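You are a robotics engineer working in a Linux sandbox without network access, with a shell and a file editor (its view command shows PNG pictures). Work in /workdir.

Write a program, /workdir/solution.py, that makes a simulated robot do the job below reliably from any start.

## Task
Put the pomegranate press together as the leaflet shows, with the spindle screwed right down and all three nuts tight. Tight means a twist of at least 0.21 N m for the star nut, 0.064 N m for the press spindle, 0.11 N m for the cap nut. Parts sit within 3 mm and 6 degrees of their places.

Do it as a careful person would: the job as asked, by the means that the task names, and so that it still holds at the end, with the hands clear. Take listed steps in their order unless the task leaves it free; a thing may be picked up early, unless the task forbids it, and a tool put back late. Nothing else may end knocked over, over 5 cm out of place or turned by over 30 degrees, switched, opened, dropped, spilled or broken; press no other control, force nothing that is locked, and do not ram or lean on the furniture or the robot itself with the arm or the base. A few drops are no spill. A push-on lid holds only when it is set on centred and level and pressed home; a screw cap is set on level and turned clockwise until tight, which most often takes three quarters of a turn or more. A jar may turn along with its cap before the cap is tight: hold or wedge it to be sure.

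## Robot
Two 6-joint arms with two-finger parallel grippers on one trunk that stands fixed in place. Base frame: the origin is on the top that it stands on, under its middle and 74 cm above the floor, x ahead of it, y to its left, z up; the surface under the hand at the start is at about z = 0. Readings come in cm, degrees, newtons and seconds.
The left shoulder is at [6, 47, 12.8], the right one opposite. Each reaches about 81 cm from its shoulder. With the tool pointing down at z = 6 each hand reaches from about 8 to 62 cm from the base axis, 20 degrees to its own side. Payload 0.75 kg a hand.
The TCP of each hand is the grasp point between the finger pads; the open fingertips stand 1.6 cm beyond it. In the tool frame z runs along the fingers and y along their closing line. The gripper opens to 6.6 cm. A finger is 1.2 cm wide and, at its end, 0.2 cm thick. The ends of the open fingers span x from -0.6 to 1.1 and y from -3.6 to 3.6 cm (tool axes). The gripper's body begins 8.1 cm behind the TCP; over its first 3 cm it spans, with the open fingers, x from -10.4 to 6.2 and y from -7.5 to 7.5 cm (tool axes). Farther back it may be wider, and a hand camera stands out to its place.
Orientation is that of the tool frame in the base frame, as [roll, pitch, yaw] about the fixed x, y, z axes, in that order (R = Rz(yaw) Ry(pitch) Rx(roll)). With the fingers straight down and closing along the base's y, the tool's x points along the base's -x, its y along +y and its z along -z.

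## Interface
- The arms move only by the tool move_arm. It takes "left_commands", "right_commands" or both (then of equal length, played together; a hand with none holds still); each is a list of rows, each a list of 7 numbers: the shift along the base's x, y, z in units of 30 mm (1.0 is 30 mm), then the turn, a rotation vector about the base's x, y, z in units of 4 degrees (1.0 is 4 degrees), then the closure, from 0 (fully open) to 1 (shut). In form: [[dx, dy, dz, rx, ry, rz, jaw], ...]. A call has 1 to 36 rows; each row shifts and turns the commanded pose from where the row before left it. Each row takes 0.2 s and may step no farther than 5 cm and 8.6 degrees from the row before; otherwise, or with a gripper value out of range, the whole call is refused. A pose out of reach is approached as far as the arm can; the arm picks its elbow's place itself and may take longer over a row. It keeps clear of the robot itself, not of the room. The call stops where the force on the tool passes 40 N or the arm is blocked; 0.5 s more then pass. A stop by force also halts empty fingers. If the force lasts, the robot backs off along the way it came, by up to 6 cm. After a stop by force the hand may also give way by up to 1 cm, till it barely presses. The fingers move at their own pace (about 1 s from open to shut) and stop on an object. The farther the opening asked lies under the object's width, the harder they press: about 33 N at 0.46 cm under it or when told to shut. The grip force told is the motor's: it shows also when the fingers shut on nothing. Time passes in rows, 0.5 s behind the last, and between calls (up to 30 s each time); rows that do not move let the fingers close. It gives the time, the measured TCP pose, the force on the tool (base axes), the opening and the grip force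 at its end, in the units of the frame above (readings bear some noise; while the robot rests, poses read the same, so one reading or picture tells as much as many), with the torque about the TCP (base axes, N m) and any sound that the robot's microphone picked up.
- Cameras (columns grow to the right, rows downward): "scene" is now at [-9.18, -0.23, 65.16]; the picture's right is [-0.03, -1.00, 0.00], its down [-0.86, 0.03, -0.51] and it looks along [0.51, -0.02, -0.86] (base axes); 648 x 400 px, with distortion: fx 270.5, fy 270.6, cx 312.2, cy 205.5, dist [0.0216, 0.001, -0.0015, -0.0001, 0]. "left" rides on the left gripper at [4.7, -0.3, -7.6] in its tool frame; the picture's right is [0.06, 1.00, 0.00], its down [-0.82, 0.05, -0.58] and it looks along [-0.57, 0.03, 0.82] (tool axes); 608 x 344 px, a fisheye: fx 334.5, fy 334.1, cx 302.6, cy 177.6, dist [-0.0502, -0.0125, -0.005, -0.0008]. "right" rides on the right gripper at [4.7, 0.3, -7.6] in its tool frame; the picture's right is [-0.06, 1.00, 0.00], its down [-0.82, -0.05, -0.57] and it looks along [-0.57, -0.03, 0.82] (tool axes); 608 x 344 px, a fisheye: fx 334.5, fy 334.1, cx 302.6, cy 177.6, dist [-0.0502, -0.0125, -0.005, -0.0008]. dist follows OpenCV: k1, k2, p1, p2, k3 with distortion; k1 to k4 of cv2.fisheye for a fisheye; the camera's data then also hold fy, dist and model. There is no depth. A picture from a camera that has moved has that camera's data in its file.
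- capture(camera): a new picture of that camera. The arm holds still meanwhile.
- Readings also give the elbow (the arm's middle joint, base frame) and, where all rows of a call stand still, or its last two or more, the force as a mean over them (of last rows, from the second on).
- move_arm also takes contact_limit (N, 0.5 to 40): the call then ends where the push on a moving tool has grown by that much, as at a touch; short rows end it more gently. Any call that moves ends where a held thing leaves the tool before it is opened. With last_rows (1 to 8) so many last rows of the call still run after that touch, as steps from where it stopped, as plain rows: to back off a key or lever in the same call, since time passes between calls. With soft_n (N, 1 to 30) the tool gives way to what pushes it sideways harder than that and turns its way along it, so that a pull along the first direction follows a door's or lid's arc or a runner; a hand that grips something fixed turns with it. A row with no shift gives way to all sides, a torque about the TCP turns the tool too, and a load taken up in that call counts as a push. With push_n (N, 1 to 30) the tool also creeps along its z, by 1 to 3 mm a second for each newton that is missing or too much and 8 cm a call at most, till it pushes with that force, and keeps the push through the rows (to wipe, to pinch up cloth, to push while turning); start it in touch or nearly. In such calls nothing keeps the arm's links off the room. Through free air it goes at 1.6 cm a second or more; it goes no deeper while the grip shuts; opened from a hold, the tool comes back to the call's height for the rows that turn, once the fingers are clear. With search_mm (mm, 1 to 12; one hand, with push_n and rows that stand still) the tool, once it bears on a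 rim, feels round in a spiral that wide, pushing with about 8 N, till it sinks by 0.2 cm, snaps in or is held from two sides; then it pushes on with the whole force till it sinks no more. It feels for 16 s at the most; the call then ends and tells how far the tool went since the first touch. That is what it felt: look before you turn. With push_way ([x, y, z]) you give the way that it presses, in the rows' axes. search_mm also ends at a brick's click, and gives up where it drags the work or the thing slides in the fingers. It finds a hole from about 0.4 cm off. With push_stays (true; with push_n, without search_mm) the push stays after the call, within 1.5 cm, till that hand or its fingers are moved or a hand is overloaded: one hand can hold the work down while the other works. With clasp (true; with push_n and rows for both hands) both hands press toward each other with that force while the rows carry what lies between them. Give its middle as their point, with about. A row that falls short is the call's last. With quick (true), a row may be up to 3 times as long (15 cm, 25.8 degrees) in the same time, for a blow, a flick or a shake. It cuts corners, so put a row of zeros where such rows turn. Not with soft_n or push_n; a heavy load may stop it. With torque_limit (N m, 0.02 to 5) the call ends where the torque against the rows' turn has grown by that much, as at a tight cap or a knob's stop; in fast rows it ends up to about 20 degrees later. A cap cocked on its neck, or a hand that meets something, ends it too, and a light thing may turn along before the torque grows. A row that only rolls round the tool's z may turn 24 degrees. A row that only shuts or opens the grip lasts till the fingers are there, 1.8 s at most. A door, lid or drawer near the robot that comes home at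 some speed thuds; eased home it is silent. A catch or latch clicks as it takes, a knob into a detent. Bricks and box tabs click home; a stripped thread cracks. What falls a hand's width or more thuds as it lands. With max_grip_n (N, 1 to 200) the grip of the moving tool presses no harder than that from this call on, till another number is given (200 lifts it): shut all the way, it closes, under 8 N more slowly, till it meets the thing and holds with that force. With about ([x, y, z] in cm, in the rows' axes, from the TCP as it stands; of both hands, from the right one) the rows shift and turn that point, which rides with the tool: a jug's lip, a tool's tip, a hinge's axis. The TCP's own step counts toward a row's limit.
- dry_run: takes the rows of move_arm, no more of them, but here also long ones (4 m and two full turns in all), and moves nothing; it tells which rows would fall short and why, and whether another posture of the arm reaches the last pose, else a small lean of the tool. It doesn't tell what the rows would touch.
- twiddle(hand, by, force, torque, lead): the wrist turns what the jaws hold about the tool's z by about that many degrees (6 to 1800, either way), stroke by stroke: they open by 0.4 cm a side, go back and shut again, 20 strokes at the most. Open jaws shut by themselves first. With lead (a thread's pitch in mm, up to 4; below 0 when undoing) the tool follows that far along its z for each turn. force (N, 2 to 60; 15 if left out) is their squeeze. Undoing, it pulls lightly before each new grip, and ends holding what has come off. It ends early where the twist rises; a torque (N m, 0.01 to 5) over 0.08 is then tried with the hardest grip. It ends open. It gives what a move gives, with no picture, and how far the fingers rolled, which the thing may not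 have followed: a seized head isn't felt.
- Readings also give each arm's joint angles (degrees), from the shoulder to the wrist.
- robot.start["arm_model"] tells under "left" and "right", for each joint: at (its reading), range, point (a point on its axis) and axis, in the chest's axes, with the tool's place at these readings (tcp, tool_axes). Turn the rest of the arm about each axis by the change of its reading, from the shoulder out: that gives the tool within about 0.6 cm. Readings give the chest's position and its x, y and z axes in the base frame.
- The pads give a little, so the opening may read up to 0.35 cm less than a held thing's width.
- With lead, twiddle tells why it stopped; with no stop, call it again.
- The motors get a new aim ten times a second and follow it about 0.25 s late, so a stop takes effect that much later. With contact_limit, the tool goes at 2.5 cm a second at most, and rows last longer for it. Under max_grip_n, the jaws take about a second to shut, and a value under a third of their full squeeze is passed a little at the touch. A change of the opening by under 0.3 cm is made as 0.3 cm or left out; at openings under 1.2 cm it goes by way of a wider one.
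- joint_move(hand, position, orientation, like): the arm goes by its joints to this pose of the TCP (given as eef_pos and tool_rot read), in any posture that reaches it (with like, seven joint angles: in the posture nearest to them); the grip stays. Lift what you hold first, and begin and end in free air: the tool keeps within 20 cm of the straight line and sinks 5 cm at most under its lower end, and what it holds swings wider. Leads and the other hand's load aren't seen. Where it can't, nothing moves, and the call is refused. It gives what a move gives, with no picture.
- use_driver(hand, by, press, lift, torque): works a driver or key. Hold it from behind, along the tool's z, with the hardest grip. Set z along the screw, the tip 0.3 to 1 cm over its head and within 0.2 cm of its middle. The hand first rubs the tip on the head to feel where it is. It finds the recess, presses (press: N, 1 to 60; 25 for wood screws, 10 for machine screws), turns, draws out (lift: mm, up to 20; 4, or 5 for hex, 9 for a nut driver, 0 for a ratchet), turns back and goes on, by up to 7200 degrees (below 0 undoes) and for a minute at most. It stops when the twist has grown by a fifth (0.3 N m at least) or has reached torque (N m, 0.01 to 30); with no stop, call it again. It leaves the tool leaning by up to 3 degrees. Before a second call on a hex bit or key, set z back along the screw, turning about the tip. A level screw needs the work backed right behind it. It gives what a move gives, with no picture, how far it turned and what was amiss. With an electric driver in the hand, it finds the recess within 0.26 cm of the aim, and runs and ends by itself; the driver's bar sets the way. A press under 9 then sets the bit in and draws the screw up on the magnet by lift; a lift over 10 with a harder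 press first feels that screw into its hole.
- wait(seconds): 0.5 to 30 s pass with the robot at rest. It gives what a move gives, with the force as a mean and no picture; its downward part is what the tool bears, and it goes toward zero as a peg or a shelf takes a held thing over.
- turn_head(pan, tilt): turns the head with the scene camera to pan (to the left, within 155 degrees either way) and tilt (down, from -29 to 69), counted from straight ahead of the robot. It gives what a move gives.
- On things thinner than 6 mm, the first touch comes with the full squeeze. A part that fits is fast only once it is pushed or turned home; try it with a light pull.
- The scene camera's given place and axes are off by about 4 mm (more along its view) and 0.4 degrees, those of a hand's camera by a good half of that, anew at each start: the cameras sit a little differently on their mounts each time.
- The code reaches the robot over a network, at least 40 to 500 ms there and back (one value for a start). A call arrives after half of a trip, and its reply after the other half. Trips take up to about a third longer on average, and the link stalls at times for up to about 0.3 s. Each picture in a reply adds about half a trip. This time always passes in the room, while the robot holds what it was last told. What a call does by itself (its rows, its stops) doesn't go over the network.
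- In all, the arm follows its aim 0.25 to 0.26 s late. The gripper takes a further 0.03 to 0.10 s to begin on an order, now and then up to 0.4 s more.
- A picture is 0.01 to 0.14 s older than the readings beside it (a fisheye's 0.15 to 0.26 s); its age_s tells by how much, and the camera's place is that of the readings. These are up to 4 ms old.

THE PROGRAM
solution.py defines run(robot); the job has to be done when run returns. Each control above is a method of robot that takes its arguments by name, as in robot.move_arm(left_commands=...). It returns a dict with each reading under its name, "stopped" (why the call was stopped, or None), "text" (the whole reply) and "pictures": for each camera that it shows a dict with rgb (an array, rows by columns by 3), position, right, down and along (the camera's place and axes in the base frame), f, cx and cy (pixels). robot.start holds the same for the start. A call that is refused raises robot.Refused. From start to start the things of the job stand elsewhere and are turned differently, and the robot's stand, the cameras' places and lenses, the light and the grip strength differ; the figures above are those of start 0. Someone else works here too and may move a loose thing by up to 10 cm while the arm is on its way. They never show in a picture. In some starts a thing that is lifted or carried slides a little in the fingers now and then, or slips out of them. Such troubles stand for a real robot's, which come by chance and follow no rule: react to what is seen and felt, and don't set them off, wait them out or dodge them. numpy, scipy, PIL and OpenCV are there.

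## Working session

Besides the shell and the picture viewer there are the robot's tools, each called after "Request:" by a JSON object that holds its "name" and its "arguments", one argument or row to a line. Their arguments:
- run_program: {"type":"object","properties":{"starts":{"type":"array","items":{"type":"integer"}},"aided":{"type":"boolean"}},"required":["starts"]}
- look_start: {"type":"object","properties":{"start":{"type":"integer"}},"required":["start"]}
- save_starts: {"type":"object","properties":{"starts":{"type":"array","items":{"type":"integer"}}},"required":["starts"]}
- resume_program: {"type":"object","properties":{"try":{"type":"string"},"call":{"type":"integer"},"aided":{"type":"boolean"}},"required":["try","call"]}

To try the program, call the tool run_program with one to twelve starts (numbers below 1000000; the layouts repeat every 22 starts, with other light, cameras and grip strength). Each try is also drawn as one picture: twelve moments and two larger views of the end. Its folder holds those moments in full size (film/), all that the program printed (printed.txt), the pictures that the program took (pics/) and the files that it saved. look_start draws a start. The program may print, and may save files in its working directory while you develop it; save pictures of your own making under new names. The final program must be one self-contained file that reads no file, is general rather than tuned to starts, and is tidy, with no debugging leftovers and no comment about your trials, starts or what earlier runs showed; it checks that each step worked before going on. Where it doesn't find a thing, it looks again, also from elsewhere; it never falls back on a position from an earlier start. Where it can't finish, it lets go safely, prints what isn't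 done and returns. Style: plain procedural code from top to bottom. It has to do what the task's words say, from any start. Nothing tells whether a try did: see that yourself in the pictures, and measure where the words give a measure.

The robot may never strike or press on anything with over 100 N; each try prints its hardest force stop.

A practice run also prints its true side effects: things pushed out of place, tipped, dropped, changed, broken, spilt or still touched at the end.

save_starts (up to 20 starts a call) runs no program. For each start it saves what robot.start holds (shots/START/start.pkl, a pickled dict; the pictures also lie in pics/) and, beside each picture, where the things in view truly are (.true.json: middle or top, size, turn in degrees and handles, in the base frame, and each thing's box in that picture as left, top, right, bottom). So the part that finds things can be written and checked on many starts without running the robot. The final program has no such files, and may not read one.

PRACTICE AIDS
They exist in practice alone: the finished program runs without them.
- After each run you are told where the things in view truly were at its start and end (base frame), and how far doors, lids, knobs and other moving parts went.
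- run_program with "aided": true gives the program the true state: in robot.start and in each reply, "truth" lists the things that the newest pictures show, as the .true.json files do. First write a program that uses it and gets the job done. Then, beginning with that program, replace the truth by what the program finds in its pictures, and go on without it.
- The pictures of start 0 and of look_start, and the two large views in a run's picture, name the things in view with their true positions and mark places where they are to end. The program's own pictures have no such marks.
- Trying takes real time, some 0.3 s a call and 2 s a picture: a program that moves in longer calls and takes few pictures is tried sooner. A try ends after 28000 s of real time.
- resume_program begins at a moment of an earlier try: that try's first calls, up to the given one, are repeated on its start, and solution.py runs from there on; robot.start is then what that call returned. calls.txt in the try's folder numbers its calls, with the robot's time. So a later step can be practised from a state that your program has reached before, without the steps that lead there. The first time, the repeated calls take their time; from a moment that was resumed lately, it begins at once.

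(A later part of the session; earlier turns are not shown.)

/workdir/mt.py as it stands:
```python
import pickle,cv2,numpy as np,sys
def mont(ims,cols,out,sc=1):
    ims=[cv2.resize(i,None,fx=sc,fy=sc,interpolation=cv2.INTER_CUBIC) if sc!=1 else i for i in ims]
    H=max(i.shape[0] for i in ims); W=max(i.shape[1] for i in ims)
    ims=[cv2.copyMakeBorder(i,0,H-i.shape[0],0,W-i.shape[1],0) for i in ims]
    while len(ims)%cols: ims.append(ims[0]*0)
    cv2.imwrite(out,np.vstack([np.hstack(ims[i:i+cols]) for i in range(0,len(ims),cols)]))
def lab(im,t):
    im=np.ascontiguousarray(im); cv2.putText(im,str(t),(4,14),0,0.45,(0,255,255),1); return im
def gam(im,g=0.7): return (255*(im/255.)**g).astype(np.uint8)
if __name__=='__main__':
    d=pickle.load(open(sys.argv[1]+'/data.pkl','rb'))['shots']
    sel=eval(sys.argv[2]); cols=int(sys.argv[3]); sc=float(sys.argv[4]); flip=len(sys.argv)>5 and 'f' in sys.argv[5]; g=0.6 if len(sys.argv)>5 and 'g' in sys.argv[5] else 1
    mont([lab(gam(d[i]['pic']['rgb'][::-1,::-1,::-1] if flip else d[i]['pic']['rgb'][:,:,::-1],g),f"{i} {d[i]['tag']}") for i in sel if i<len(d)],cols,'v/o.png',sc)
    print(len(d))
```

View /workdir/start0/pics/000_scene.png

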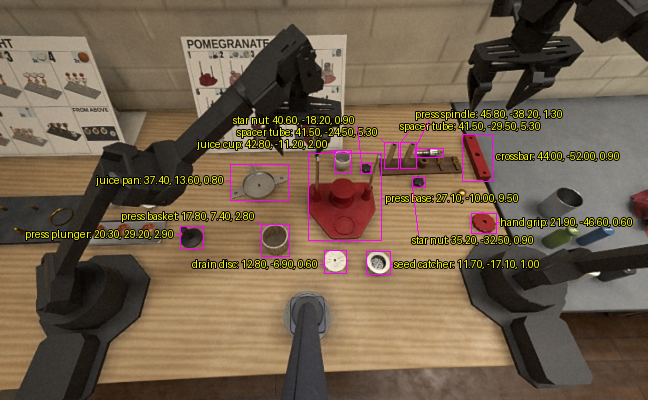

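```bash
cd /workdir; python mt.py runs/006_start0 'range(0,12)' 3 1 f; head -c 3000 v/truth.txt; ls runs/005_start6 runs/005_start6/pics | head -50
```

```text
79
0 [-1.9, 59.1]
    crossbar [44.0, -52.0, 0.9] [16.4, 3.2, 1.8] -2.0 0 [0.0, 1.8]
    drain disc [12.8, -6.9, 0.6] [5.5, 5.5, 1.2] -10.0 0 [0.0, 1.2]
    hand grip [21.9, -46.6, 0.6] [5.7, 5.7, 1.2] -102.0 0 [0.0, 1.2]
    juice cup [42.8, -11.2, 2.0] [4.8, 4.8, 4.0] 121.0 0 [0.0, 4.0]
    juice pan [37.4, 13.6, 0.8] [16.4, 12.5, 1.6] 110.0 0 [0.0, 1.6]
    press base [27.1, -10.0, 9.5] [18.0, 17.2, 19.0] -90.0 0 [0.0, 19.0]
    press basket [17.8, 7.4, 2.8] [6.3, 6.1, 5.5] 115.0 0 [0.0, 5.5]
    press plunger [20.3, 29.2, 2.9] [5.4, 5.4, 5.8] 85.0 0 [0.0, 5.8]
    press spindle [45.8, -38.2, 1.3] [2.6, 2.6, 8.2] 1.0 90 [-0.3, 2.9]
    seed catcher [11.7, -17.1, 1.0] [5.4, 5.4, 2.0] 45.0 0 [0.0, 2.0]
    spacer tube [41.5, -29.5, 5.3] [1.6, 1.6, 9.1] -90.0 0 [0.8, 9.9]
    spacer tube [41.5, -24.5, 5.3] [1.6, 1.6, 9.1] -90.0 0 [0.8, 9.9]
    star nut [35.2, -32.5, 0.9] [3.1, 3.1, 1.8] 90.0 0 [0.0, 1.8]
    star nut [40.6, -18.2, 0.9] [3.1, 3.1, 1.8] 133.0 0 [0.0, 1.8]
    washer [41.5, -44.9, 1.7] [1.6, 1.6, 0.2] -90.0 0 [1.6, 1.8]
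    washer [41.5, -40.3, 1.7] [1.6, 1.6, 0.2] -90.0 0 [1.6, 1.8]
1 [-5.3, 61.4]
    crossbar [29.5, -34.8, 0.9] [16.4, 3.2, 1.8] -84.0 0 [0.0, 1.8]
    drain disc [15.7, 22.7, 0.6] [5.5, 5.5, 1.2] -62.0 0 [0.0, 1.2]
    hand grip [11.0, -20.4, 0.6] [5.7, 5.7, 1.2] 119.0 0 [0.0, 1.2]
    juice cup [8.8, -8.4, 2.0] [4.8, 4.8, 4.0] 61.0 0 [0.0, 4.0]
    juice pan [36.4, 10.0, 0.8] [16.4, 12.5, 1.6] 77.0 0 [0.0, 1.6]
    press base [33.1, -11.0, 9.5] [18.0, 17.2, 19.0] 97.0 0 [0.0, 19.0]
    press basket [23.3, 6.8, 2.8] [6.3, 6.1, 5.5] -89.0 0 [0.0, 5.5]
    press plunger [12.9, 3.0, 2.9] [5.4, 5.4, 5.8] -100.0 0 [0.0, 5.8]
    press spindle [50.5, -45.6, 1.4] [2.6, 2.6, 8.2] 2.0 92 [-0.1, 2.8]
    seed catcher [20.0, -30.6, 1.0] [5.4, 5.4, 2.0] 98.0 0 [0.0, 2.0]
    spacer tube [44.8, -27.4, 5.3] [1.6, 1.6, 9.1] -85.0 0 [0.8, 9.9]
    spacer tube [45.2, -32.4, 5.3] [1.6, 1.6, 9.1] -85.0 0 [0.8, 9.9]
    star nut [35.3, -33.5, 0.9] [3.1, 3.1, 1.8] 95.0 0 [0.0, 1.8]
    star nut [37.5, -27.2, 0.9] [3.1, 3.1, 1.8] 98.0 0 [0.0, 1.8]
    washer [46.1, -43.2, 1.7] [1.6, 1.6, 0.2] -85.0 0 [1.6, 1.8]
    washer [46.5, -47.8, 1.7] [1.6, 1.6, 0.2] -85.0 0 [1.6, 1.8]
2 [-33.8, 62.6]
    cap nut [24.8, -62.3, 0.9] [2.2, 2.2, 1.8] -118.0 0 [0.0, 1.9]
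    crossbar [30.1, -51.3, 0.9] [16.4, 3.2, 1.8] -92.0 0 [0.0, 1.8]
    drain disc [20.9, -10.5, 0.6] [5.5, 5.5, 1.2] 21.0 0 [0.0, 1.2]
    hand grip [4.1, -32.1, 0.6] [5.7, 5.7, 1.2] -118.0 0 [0.0, 1.2]
    juice cup [21.9, -52.0, 2.0] [4.8, 4.8, 4.0] -32.0 0 [0.0, 4.0]
    juice pan [35.4, 5.2, 0.8] [16.4, 12.5, 1.6] 84.0 0 [0.0, 1.6]
    press base [23.4, -28.4, 9.5] [18.0, 17.2, 19.0] -125.0 0 [0.0, 19.0]
    press basket [10.1, -6.5, 2.8] [6.3, 6.1, 5.5] 51.0 0 [0.0, 5.5]
    press plunger [14.6, 4.5, 2.9] [5.4, 5.4, 5.8] -51.0 0 [0.0, 5.8]
    press spindle [49.2, -46.9, 1.3] [2.6, 2.6, 8.2] -19.0 90 [0.0, 2.6]
    seed catcher [2.4, -61.2, 1.0] [5.4, 5.4, 2.0] 163.0 0 [0.0, 2.0]
 runs/005_start6:
calls.txt
data.pkl
film
film.png
pics
printed.txt
solution.py

runs/005_start6/pics:
000_left.json
000_left.png
000_right.json
000_right.png
000_scene.json
000_scene.png
003_scene.json
003_scene.png
006_left.json
006_left.png
010_left.json
010_left.png
015_left.json
015_left.png
021_right.json
021_right.png
026_right.json
026_right.png
030_right.json
030_right.png
035_right.json
035_right.png
038_right.json
038_right.png
042_right.json
042_right.png
049_left.json
049_left.png
052_left.json
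052_left.png
054_left.json
054_left.png
056_left.json
056_left.png
059_left.json
059_left.png
061_left.json
061_left.png
062_right.json
062_right.png
```

View /workdir/v/o.png

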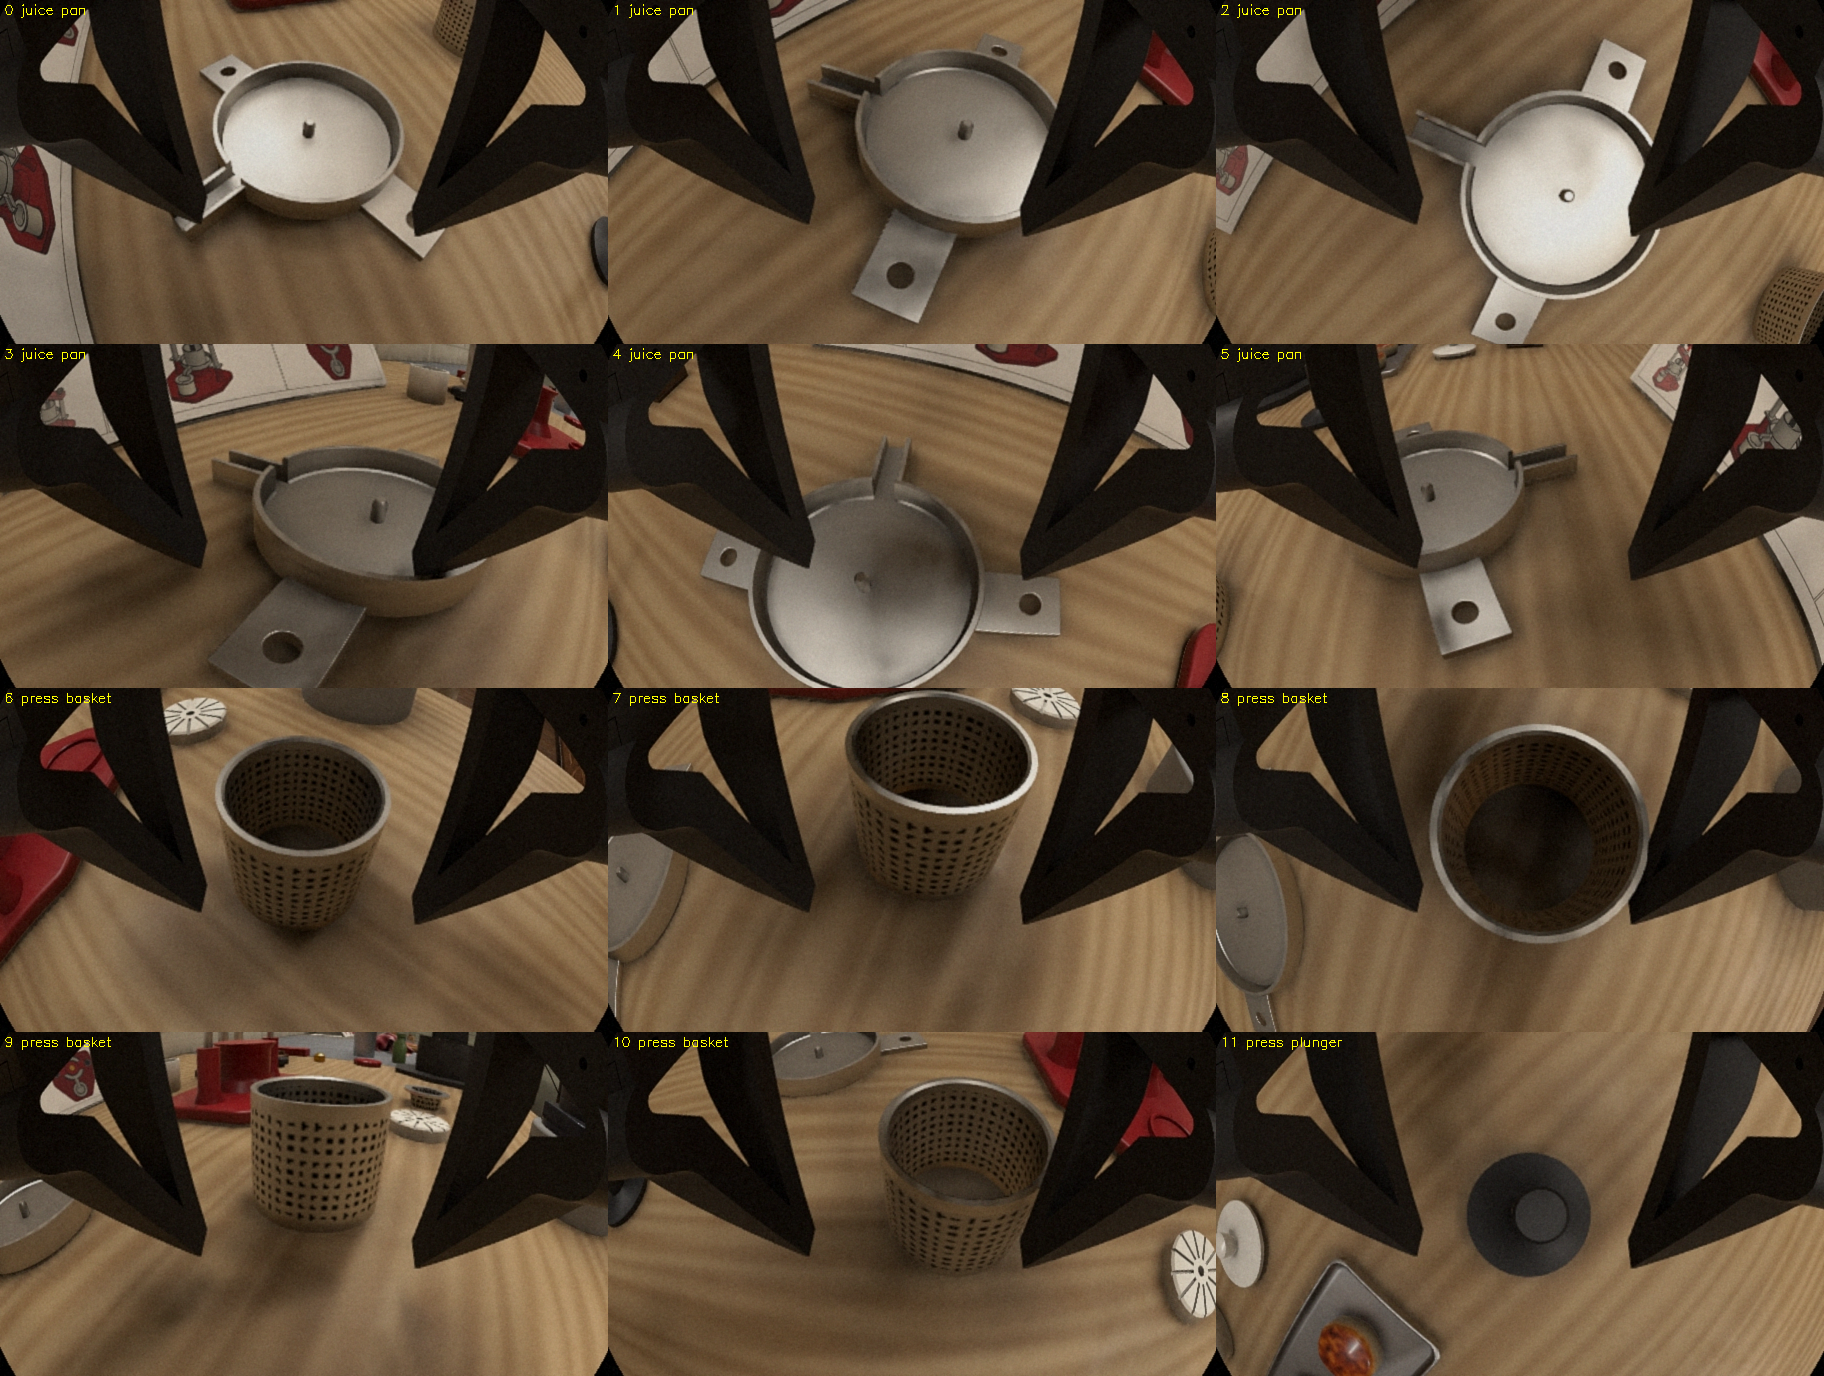

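```bash
cd /workdir; python mt.py runs/006_start0 '[12,23,25,26,28,30,31,32,34,36,38,42]' 3 1 fg; cp v/o.png v/o1.png; python mt.py runs/006_start0 '[44,46,48,50,52,54,58,60,62,64,66,67]' 3 1 fg; cp v/o.png v/o2.png;  python mt.py runs/006_start0 'range(68,79)' 3 1 fg
```

```text
79
79
79
```

View /workdir/v/o1.png

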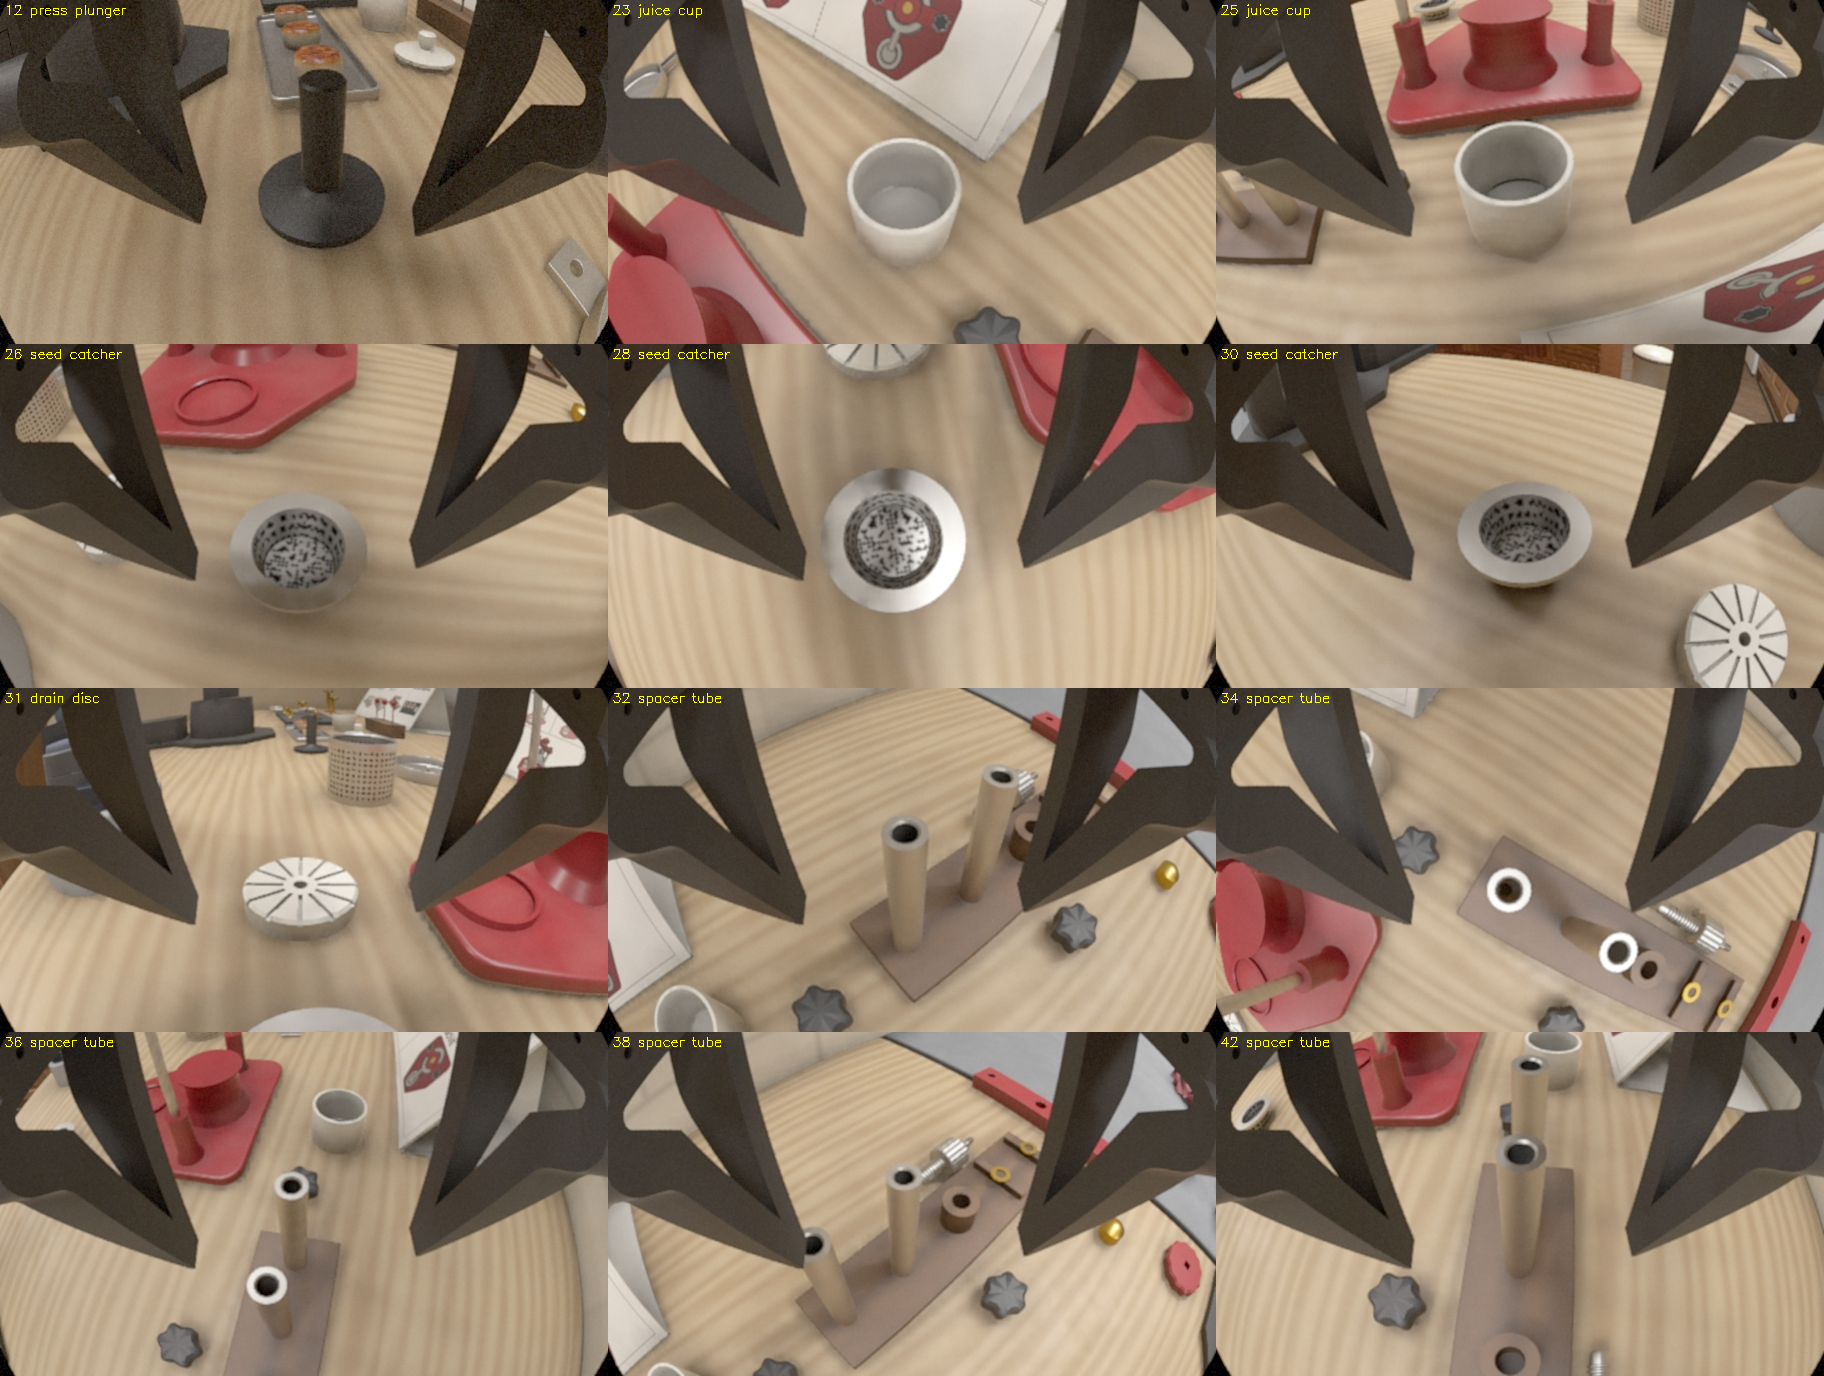

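View /workdir/v/o2.png

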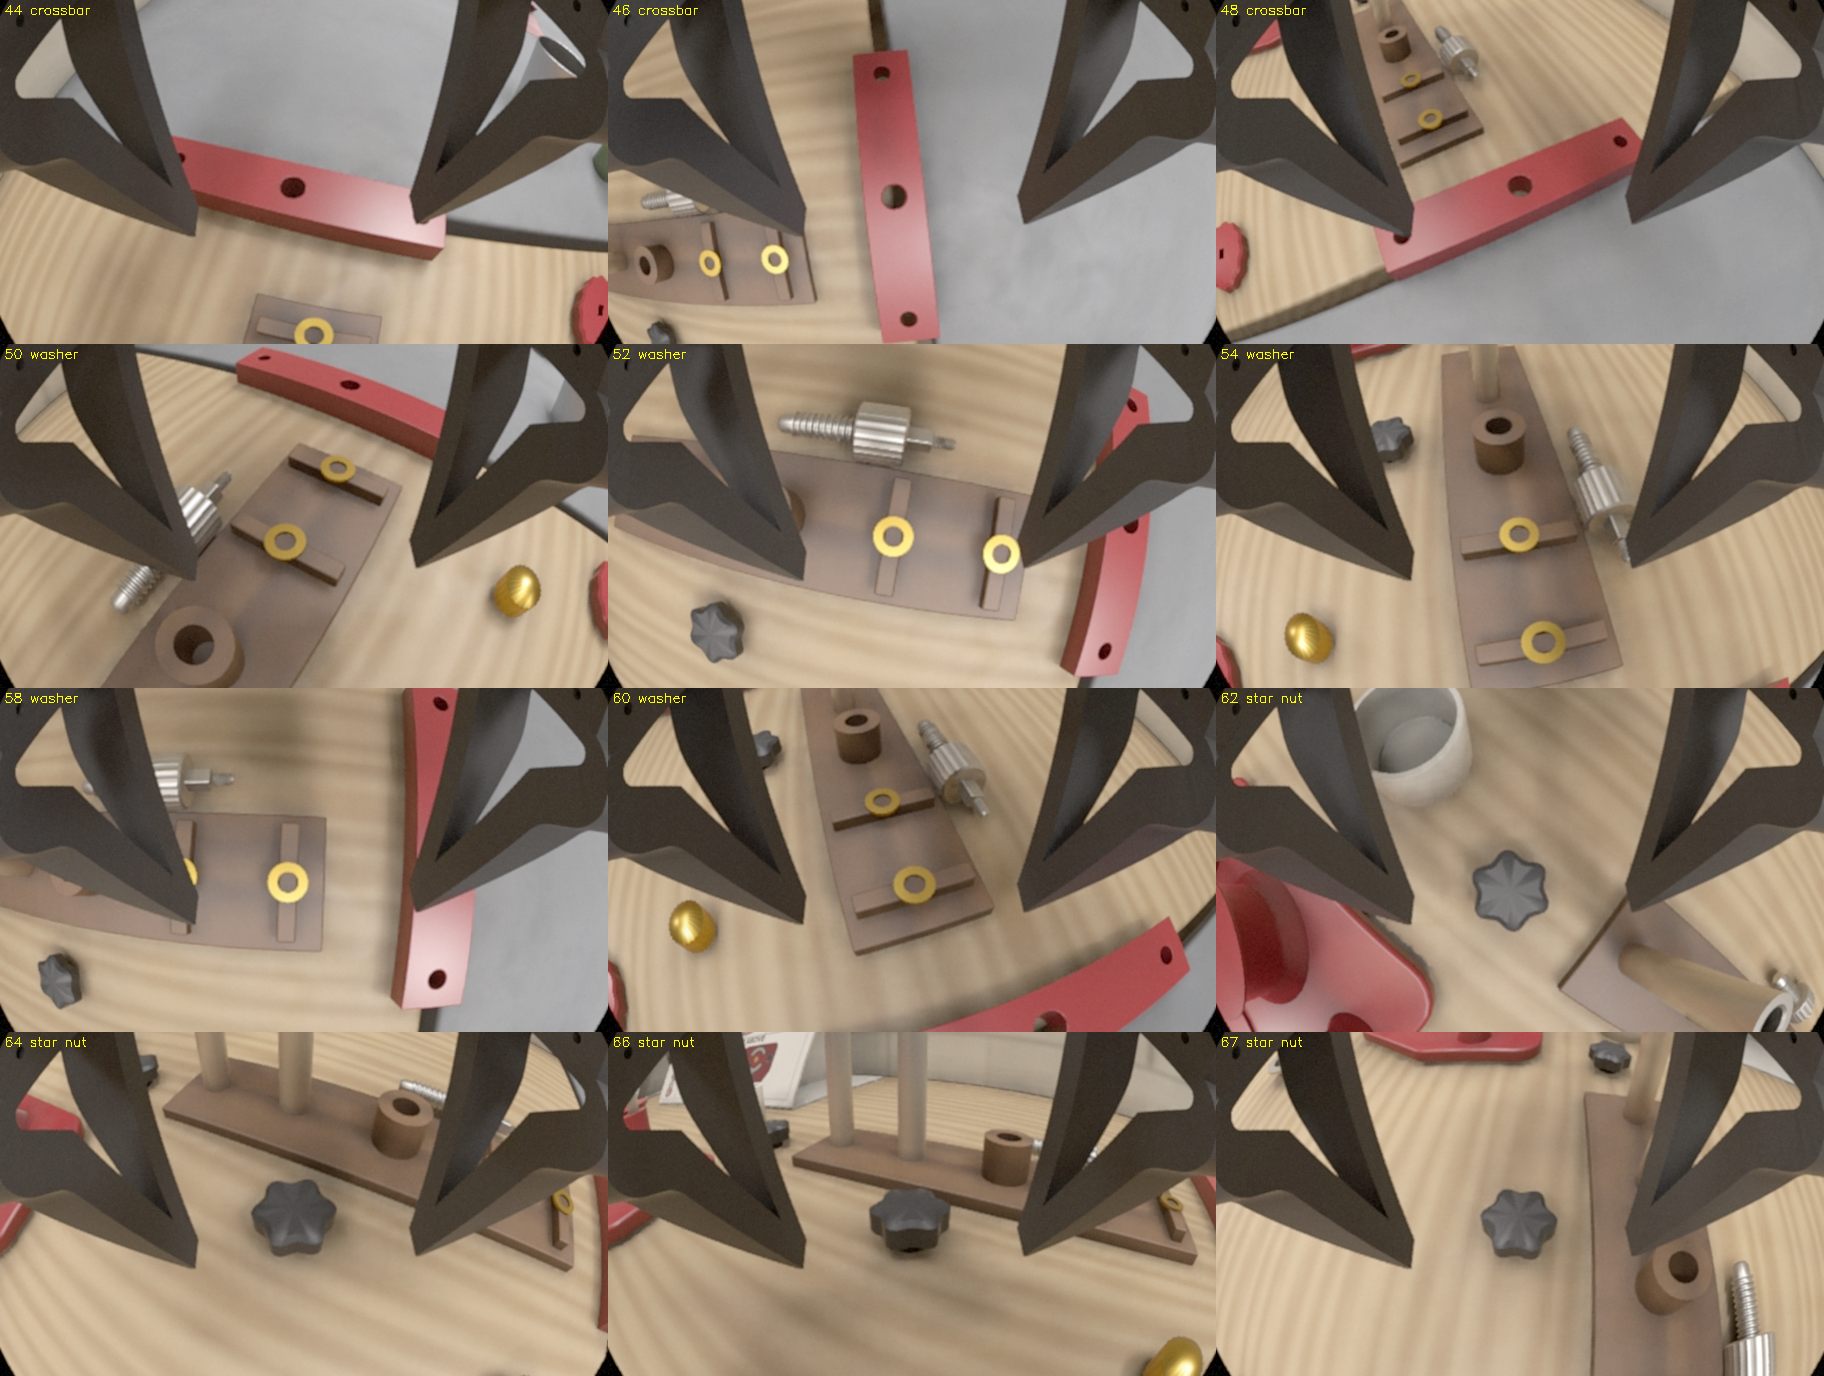

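View /workdir/v/o.png

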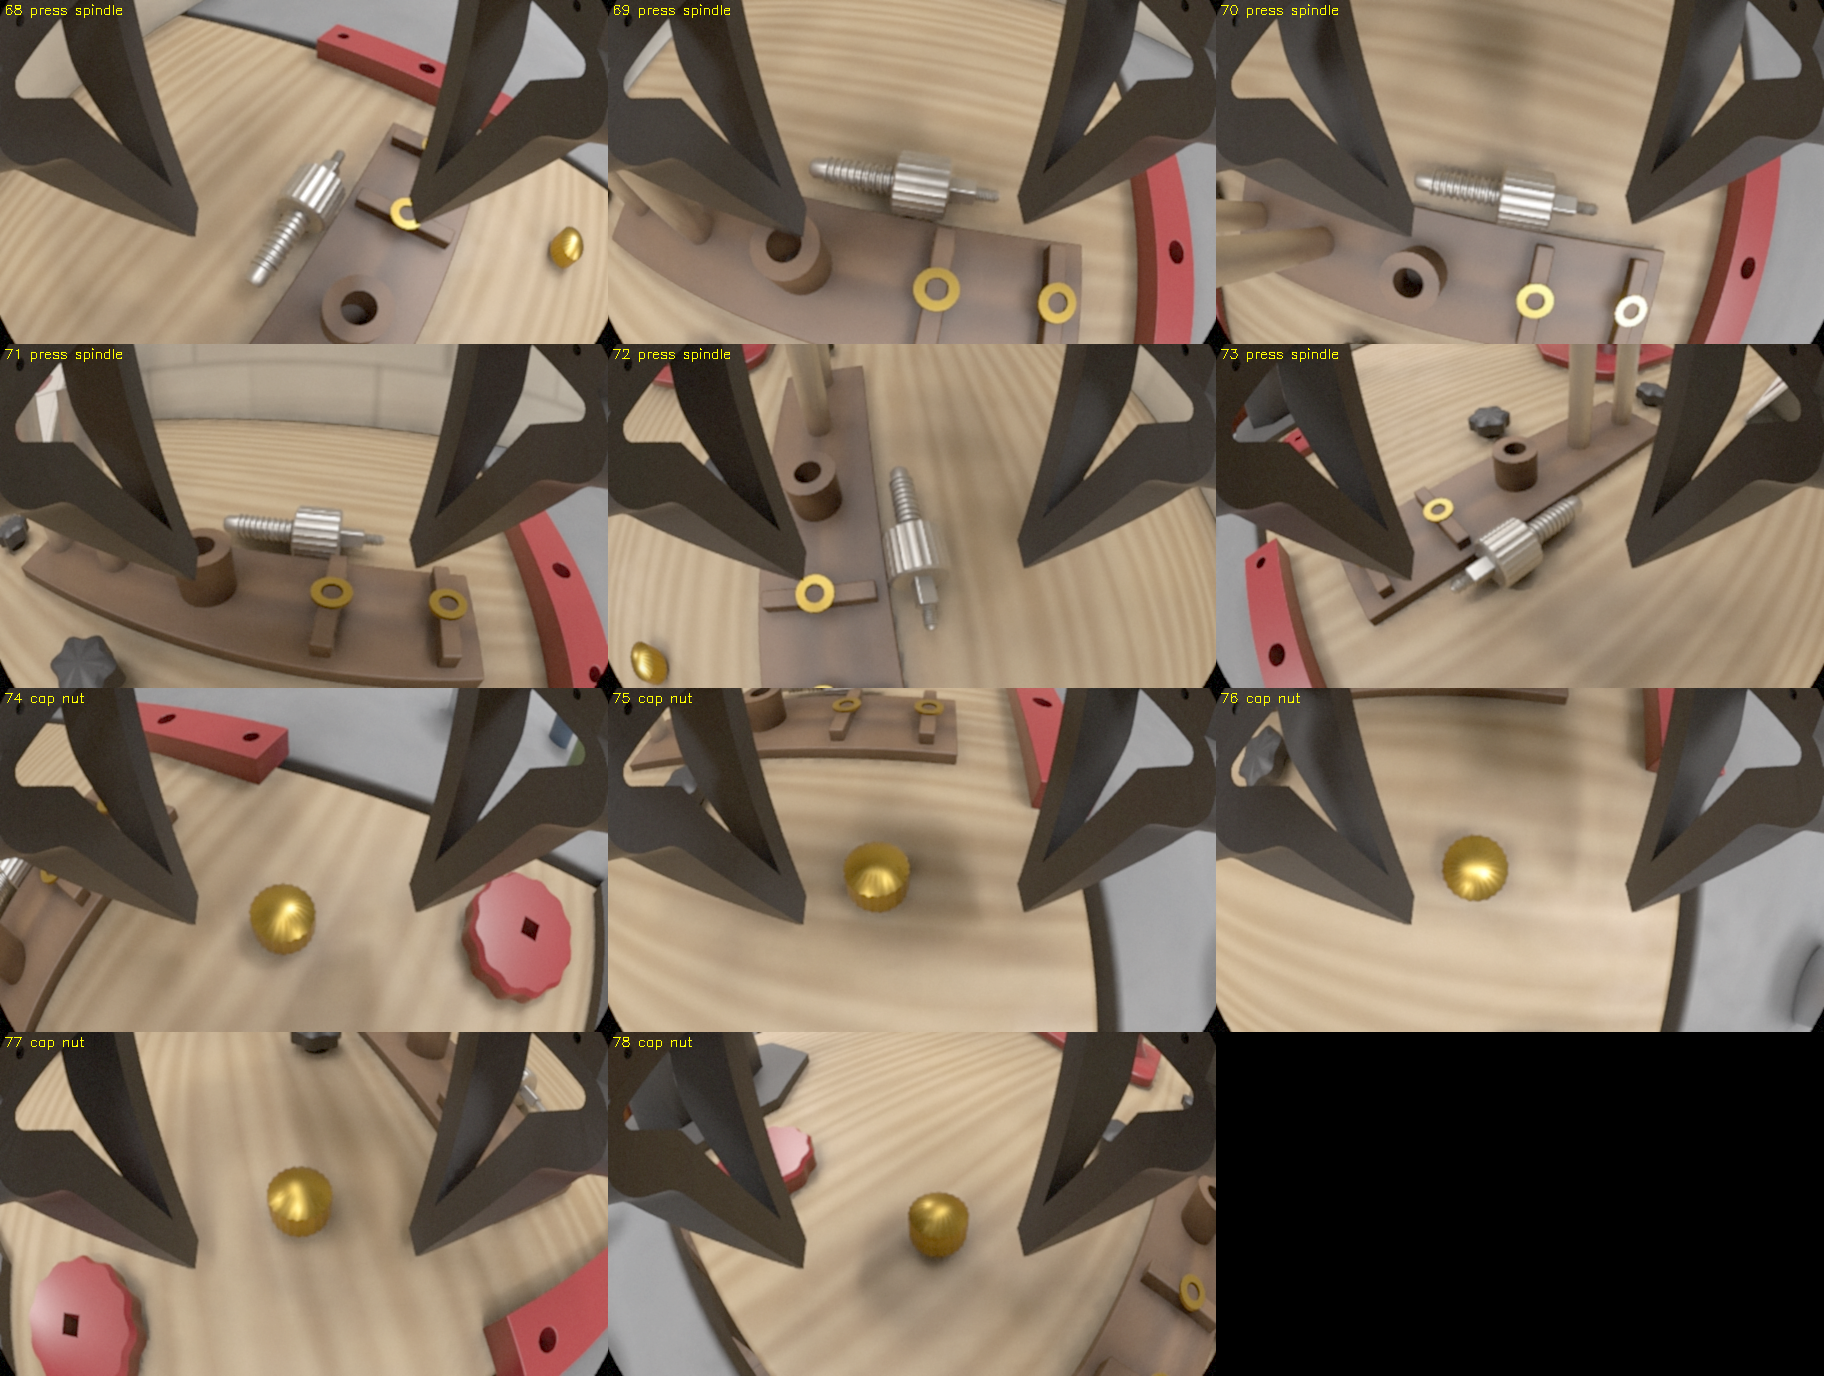

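```bash
cd /workdir; cat t_err2.py; python t_err2.py 2>&1 | tail -40; cat runs/007_start3/solution.py
```

```text
import sys; sys.path.insert(0,'src')
from x_cal import *
import x_kin as K
from scipy.optimize import least_squares
from t_base import base
P,D=pickle.load(open('v/base.pkl','rb'))
D=[d for i,d in enumerate(D) if i not in(16,26,28) and d[0]=='right']
def grav(h,q):
    a,o,p=K.axes(h,q); e,w=o[2],o[3]; pts=[((o[1]+e)/2,.8),((e+w)/2,.85),(w+(p-w)*.45,.75)]
    first=[0,0,1,1,2,2]
    return np.array([sum(m*a[j]@np.cross((c-o[j])/100,[0,0,-9.8]) for c,m in pts[first[j]:]) for j in range(6)])
Q=[K.ik(h,np.array(st[h+'_eef_pos']),rpy(st[h+'_tool_rot'])) for h,st,T,sp in D]; G=[grav('right',q) for q in Q]
def res(x,use):
    x=x*use; out=[]
    for (h,st,T,sp),q,g in zip(D,Q,G):
        qq=q+x[:6]+x[6:12]*(q-[45,0,90,0,85,0])/100+x[12:18]*g
        Tm=from_six(x[18:24])@pose(*K.fk(h,qq))@from_six(x[24:30])
        e=as_six(inv(Tm)@T); out.append(e*[10,10,10,3,3,3])
    return np.r_[np.concatenate(out),x*.05]
I=np.arange(30)
for name,idx in (('off',list(range(6))+[18,19,23]),('off+gain',list(range(12))+[18,19,23]),('off+grav',list(range(6))+[13,14,16,18,19,23]),('off+gain+grav',list(range(12))+[13,14,16,18,19,23]),('all',list(range(30)))):
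    use=np.isin(I,idx)*1.; r=least_squares(res,np.zeros(30),args=(use,)); E=r.fun[:-30].reshape(-1,6)/[10,10,10,3,3,3]
    print(name,'rms',E.std(0).round(3)); print('   ',(r.x*use).reshape(5,6).round(2).tolist())
S=shots('007_start3'); M=mounts(S); b=frame(flat(32.1+3.6,-15,0,-90),shape=base(P))
T0=None
for s in S:
    if s['tag'] in('s','w','ax0','ax1','ax5'):
        v=hand_view(s,M); Tr=read_pose(s)
        if T0 is None: v.hand.T=v.hand.T@spin(4.7); coarse(v,b,[],30); fit([(v,[b],[])],(12,8,4,2)); T0=inv(Tr)@v.hand.T
        v.hand.T=Tr@T0; fit([(v,[b],[])],(3,2,1.5))
        print(s['tag'],(K.ik('right',v.hand.T[:3,3],v.hand.T[:3,:3])-K.ik('right',Tr[:3,3],Tr[:3,:3])).round(1),v.hand.T[:3,3]-Tr[:3,3],rotvec(v.hand.T[:3,:3]@Tr[:3,:3].T))
ax1 [ 0.5 -0.8  0.8 -0.3 -2.1  5.4] [-0.02  0.41  0.1 ] [ 1.64 -1.43 -4.75]
ax1 [ 0.5 -0.8  0.8 -0.2 -2.1  5.1] [0.   0.41 0.12] [ 1.7  -1.38 -4.62]
ax1 [ 0.5 -0.8  0.8 -0.3 -2.1  5.3] [-0.01  0.4   0.12] [ 1.67 -1.4  -4.71]
ax1 [ 0.5 -0.9  0.9 -0.3 -2.2  5.3] [-0.02  0.39  0.11] [ 1.73 -1.41 -4.69]
ax1 [ 0.5 -0.8  0.8 -0.3 -2.2  5.4] [-0.03  0.43  0.1 ] [ 1.73 -1.34 -4.77]
ax1 [ 0.6 -0.8  0.8 -0.3 -2.1  5.4] [-0.03  0.42  0.08] [ 1.64 -1.36 -4.72]
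ax1 [ 0.6 -0.8  0.8 -0.4 -2.2  5.3] [-0.03  0.42  0.07] [ 1.63 -1.38 -4.67]
ax1 [ 0.6 -0.8  0.8 -0.3 -2.1  5.3] [-0.03  0.42  0.1 ] [ 1.63 -1.37 -4.67]
ax1 [ 0.5 -0.8  0.8 -0.2 -2.1  5.2] [-0.01  0.4   0.1 ] [ 1.68 -1.3  -4.66]
ax1 [ 0.5 -0.8  0.7 -0.3 -2.1  5.2] [0.02 0.4  0.11] [ 1.66 -1.37 -4.68]
ax1 [ 0.5 -0.8  0.8 -0.3 -2.1  5.2] [0.   0.39 0.1 ] [ 1.63 -1.43 -4.62]
ax1 [ 0.6 -0.7  0.7 -0.3 -2.1  5.4] [-0.01  0.42  0.1 ] [ 1.56 -1.46 -4.74]
ax1 [ 0.6 -0.8  0.8 -0.3 -2.1  5.4] [-0.04  0.41  0.09] [ 1.56 -1.44 -4.76]
ax1 [ 0.6 -0.8  0.7 -0.4 -2.1  5.4] [-0.01  0.42  0.12] [ 1.55 -1.53 -4.74]
ax1 [ 0.6 -0.8  0.8 -0.4 -2.1  5.4] [-0.02  0.39  0.09] [ 1.52 -1.52 -4.76]
ax1 [ 0.6 -0.8  0.8 -0.4 -2.1  5.4] [-0.02  0.41  0.1 ] [ 1.51 -1.51 -4.76]
ax1 [ 0.5 -0.8  0.8 -0.3 -2.1  5.4] [-0.01  0.4   0.09] [ 1.58 -1.5  -4.73]
ax1 [ 0.6 -0.7  0.8 -0.3 -2.1  5.3] [-0.02  0.42  0.07] [ 1.52 -1.43 -4.71]
ax1 [ 0.6 -0.8  0.7 -0.4 -2.1  5.3] [-0.01  0.41  0.1 ] [ 1.56 -1.49 -4.66]
ax1 [ 0.5 -0.7  0.7 -0.2 -2.1  5.2] [0.02 0.42 0.09] [ 1.65 -1.36 -4.65]
ax5 [ 0.5 -0.8  0.7 -0.2 -2.1  5.3] [-0.02  0.43  0.1 ] [ 1.67 -1.38 -4.67]
ax5 [ 0.6 -0.8  0.8 -0.3 -2.1  5.4] [-0.02  0.43  0.1 ] [ 1.62 -1.46 -4.7 ]
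ax5 [ 0.5 -0.7  0.7 -0.3 -2.1  5.2] [-0.    0.42  0.1 ] [ 1.64 -1.38 -4.63]
ax5 [ 0.5 -0.8  0.8 -0.3 -2.1  5.2] [-0.01  0.42  0.09] [ 1.63 -1.38 -4.66]
ax5 [ 0.5 -0.8  0.8 -0.3 -2.1  5.1] [-0.01  0.42  0.1 ] [ 1.66 -1.37 -4.56]
ax5 [ 0.6 -0.9  0.9 -0.3 -2.3  5.3] [-0.04  0.39  0.08] [ 1.69 -1.46 -4.65]
ax5 [ 0.6 -0.9  0.9 -0.3 -2.2  5.2] [-0.04  0.4   0.09] [ 1.71 -1.42 -4.61]
ax5 [ 0.6 -0.8  0.8 -0.3 -2.1  5.3] [-0.03  0.39  0.09] [ 1.59 -1.42 -4.65]
ax5 [ 0.6 -0.8  0.8 -0.3 -2.1  5.2] [-0.03  0.41  0.1 ] [ 1.63 -1.39 -4.62]
ax5 [ 0.6 -0.8  0.8 -0.3 -2.2  5.3] [-0.03  0.41  0.09] [ 1.66 -1.4  -4.72]
ax5 [ 0.5 -0.7  0.8 -0.3 -2.1  5.2] [0.02 0.4  0.09] [ 1.63 -1.35 -4.67]
ax5 [ 0.5 -0.8  0.8 -0.3 -2.2  5.3] [0.02 0.41 0.07] [ 1.64 -1.43 -4.76]
ax5 [ 0.6 -0.8  0.9 -0.4 -2.1  5.3] [-0.04  0.36  0.11] [ 1.57 -1.41 -4.67]
ax5 [ 0.5 -0.8  0.7 -0.3 -2.   5.3] [-0.02  0.4   0.13] [ 1.57 -1.36 -4.72]
ax5 [ 0.6 -0.8  0.8 -0.4 -2.1  5.3] [-0.03  0.39  0.11] [ 1.61 -1.44 -4.62]
ax5 [ 0.6 -0.8  0.8 -0.3 -2.1  5.2] [-0.03  0.39  0.12] [ 1.62 -1.42 -4.6 ]
ax5 [ 0.5 -0.8  0.8 -0.3 -2.1  5.1] [0.   0.39 0.12] [ 1.68 -1.4  -4.59]
ax5 [ 0.6 -0.8  0.8 -0.3 -2.1  5.2] [-0.02  0.4   0.1 ] [ 1.6  -1.41 -4.61]
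ax5 [ 0.5 -0.8  0.8 -0.3 -2.2  5.1] [0.   0.39 0.09] [ 1.68 -1.39 -4.56]
ax5 [ 0.5 -0.8  0.8 -0.3 -2.1  5.2] [-0.01  0.4   0.1 ] [ 1.6  -1.39 -4.61]
import sys; sys.path.insert(0,'/workdir/src')
from x_bot import *
def run(robot):
    b=Bot(robot); T=robot.start['truth']
    ob=obstacles(T)+[(np.array([0,0,0]),7,70),(np.array([6,-47,0]),13,20),(np.array([6,47,0]),13,20),(np.array([38,45,0]),10,9)]
    base=[o for o in T if o['name']=='press base'][0]; c=np.array(base['centre']); c[2]=0
    jgo(b,'right',np.array([30,-35,28.]),toolR(0))
    safego(b,'left',np.array([22,12,12.]),toolR(-90),ob)
    for j in np.linspace(0,1,12):
        b.go('left',b.cmd['left'][0],jaw=j,pad=2); b.shot('left','gap')
    b.go('left',b.cmd['left'][0],jaw=0,pad=4)
    safego(b,'left',np.array([22,25,28.]),toolR(-90),ob)
    safego(b,'right',np.array([18,-5,14.]),toolR(90),ob)
    for j in np.linspace(0,1,12):
        b.go('right',b.cmd['right'][0],jaw=j,pad=2); b.shot('right','gap')
    b.go('right',b.cmd['right'][0],jaw=0,pad=4)
    R=toolR(10); p=look('right',c+[3,0,4],25,R,up=3)
    safego(b,'right',p,R,ob); b.shot('right','s')
    for k in range(3): b.note(robot.wait(seconds=3),'wait'); b.shot('right','w')
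    for ax in range(6):
        for sg in [1]*5+[-1]*10+[1]*5:
            p,R=b.cmd['right']; d=np.zeros(6); d[ax]=sg
            b.go('right',p+d[:3]*.15,Rot.from_rotvec(d[3:]*.5,degrees=True).as_matrix()@R); b.shot('right',f'ax{ax}')
    rng=np.random.default_rng(0)
    for h,n in (('right',36),('left',14)):
        k=0
        for it in range(3000):
            R=toolR(rng.uniform(-120,200) if h=='right' else rng.uniform(-130,-20),rng.uniform(-10,30) if h=='right' else rng.uniform(0,60))@Rx(np.radians(rng.uniform(-12,12)))
            p=look(h,c+[3,0,5],rng.uniform(22,34),R,up=3)
            if reach(h,p,R) and clearance(p,R,ob)>3 and safego(b,h,p,R,ob,2.5):
                b.shot(h,'post'); k+=1
                if k>=n: break
        safego(b,h,np.array([30,35 if h=='left' else -40,28.]),toolR(0),ob)
    b.save()
```

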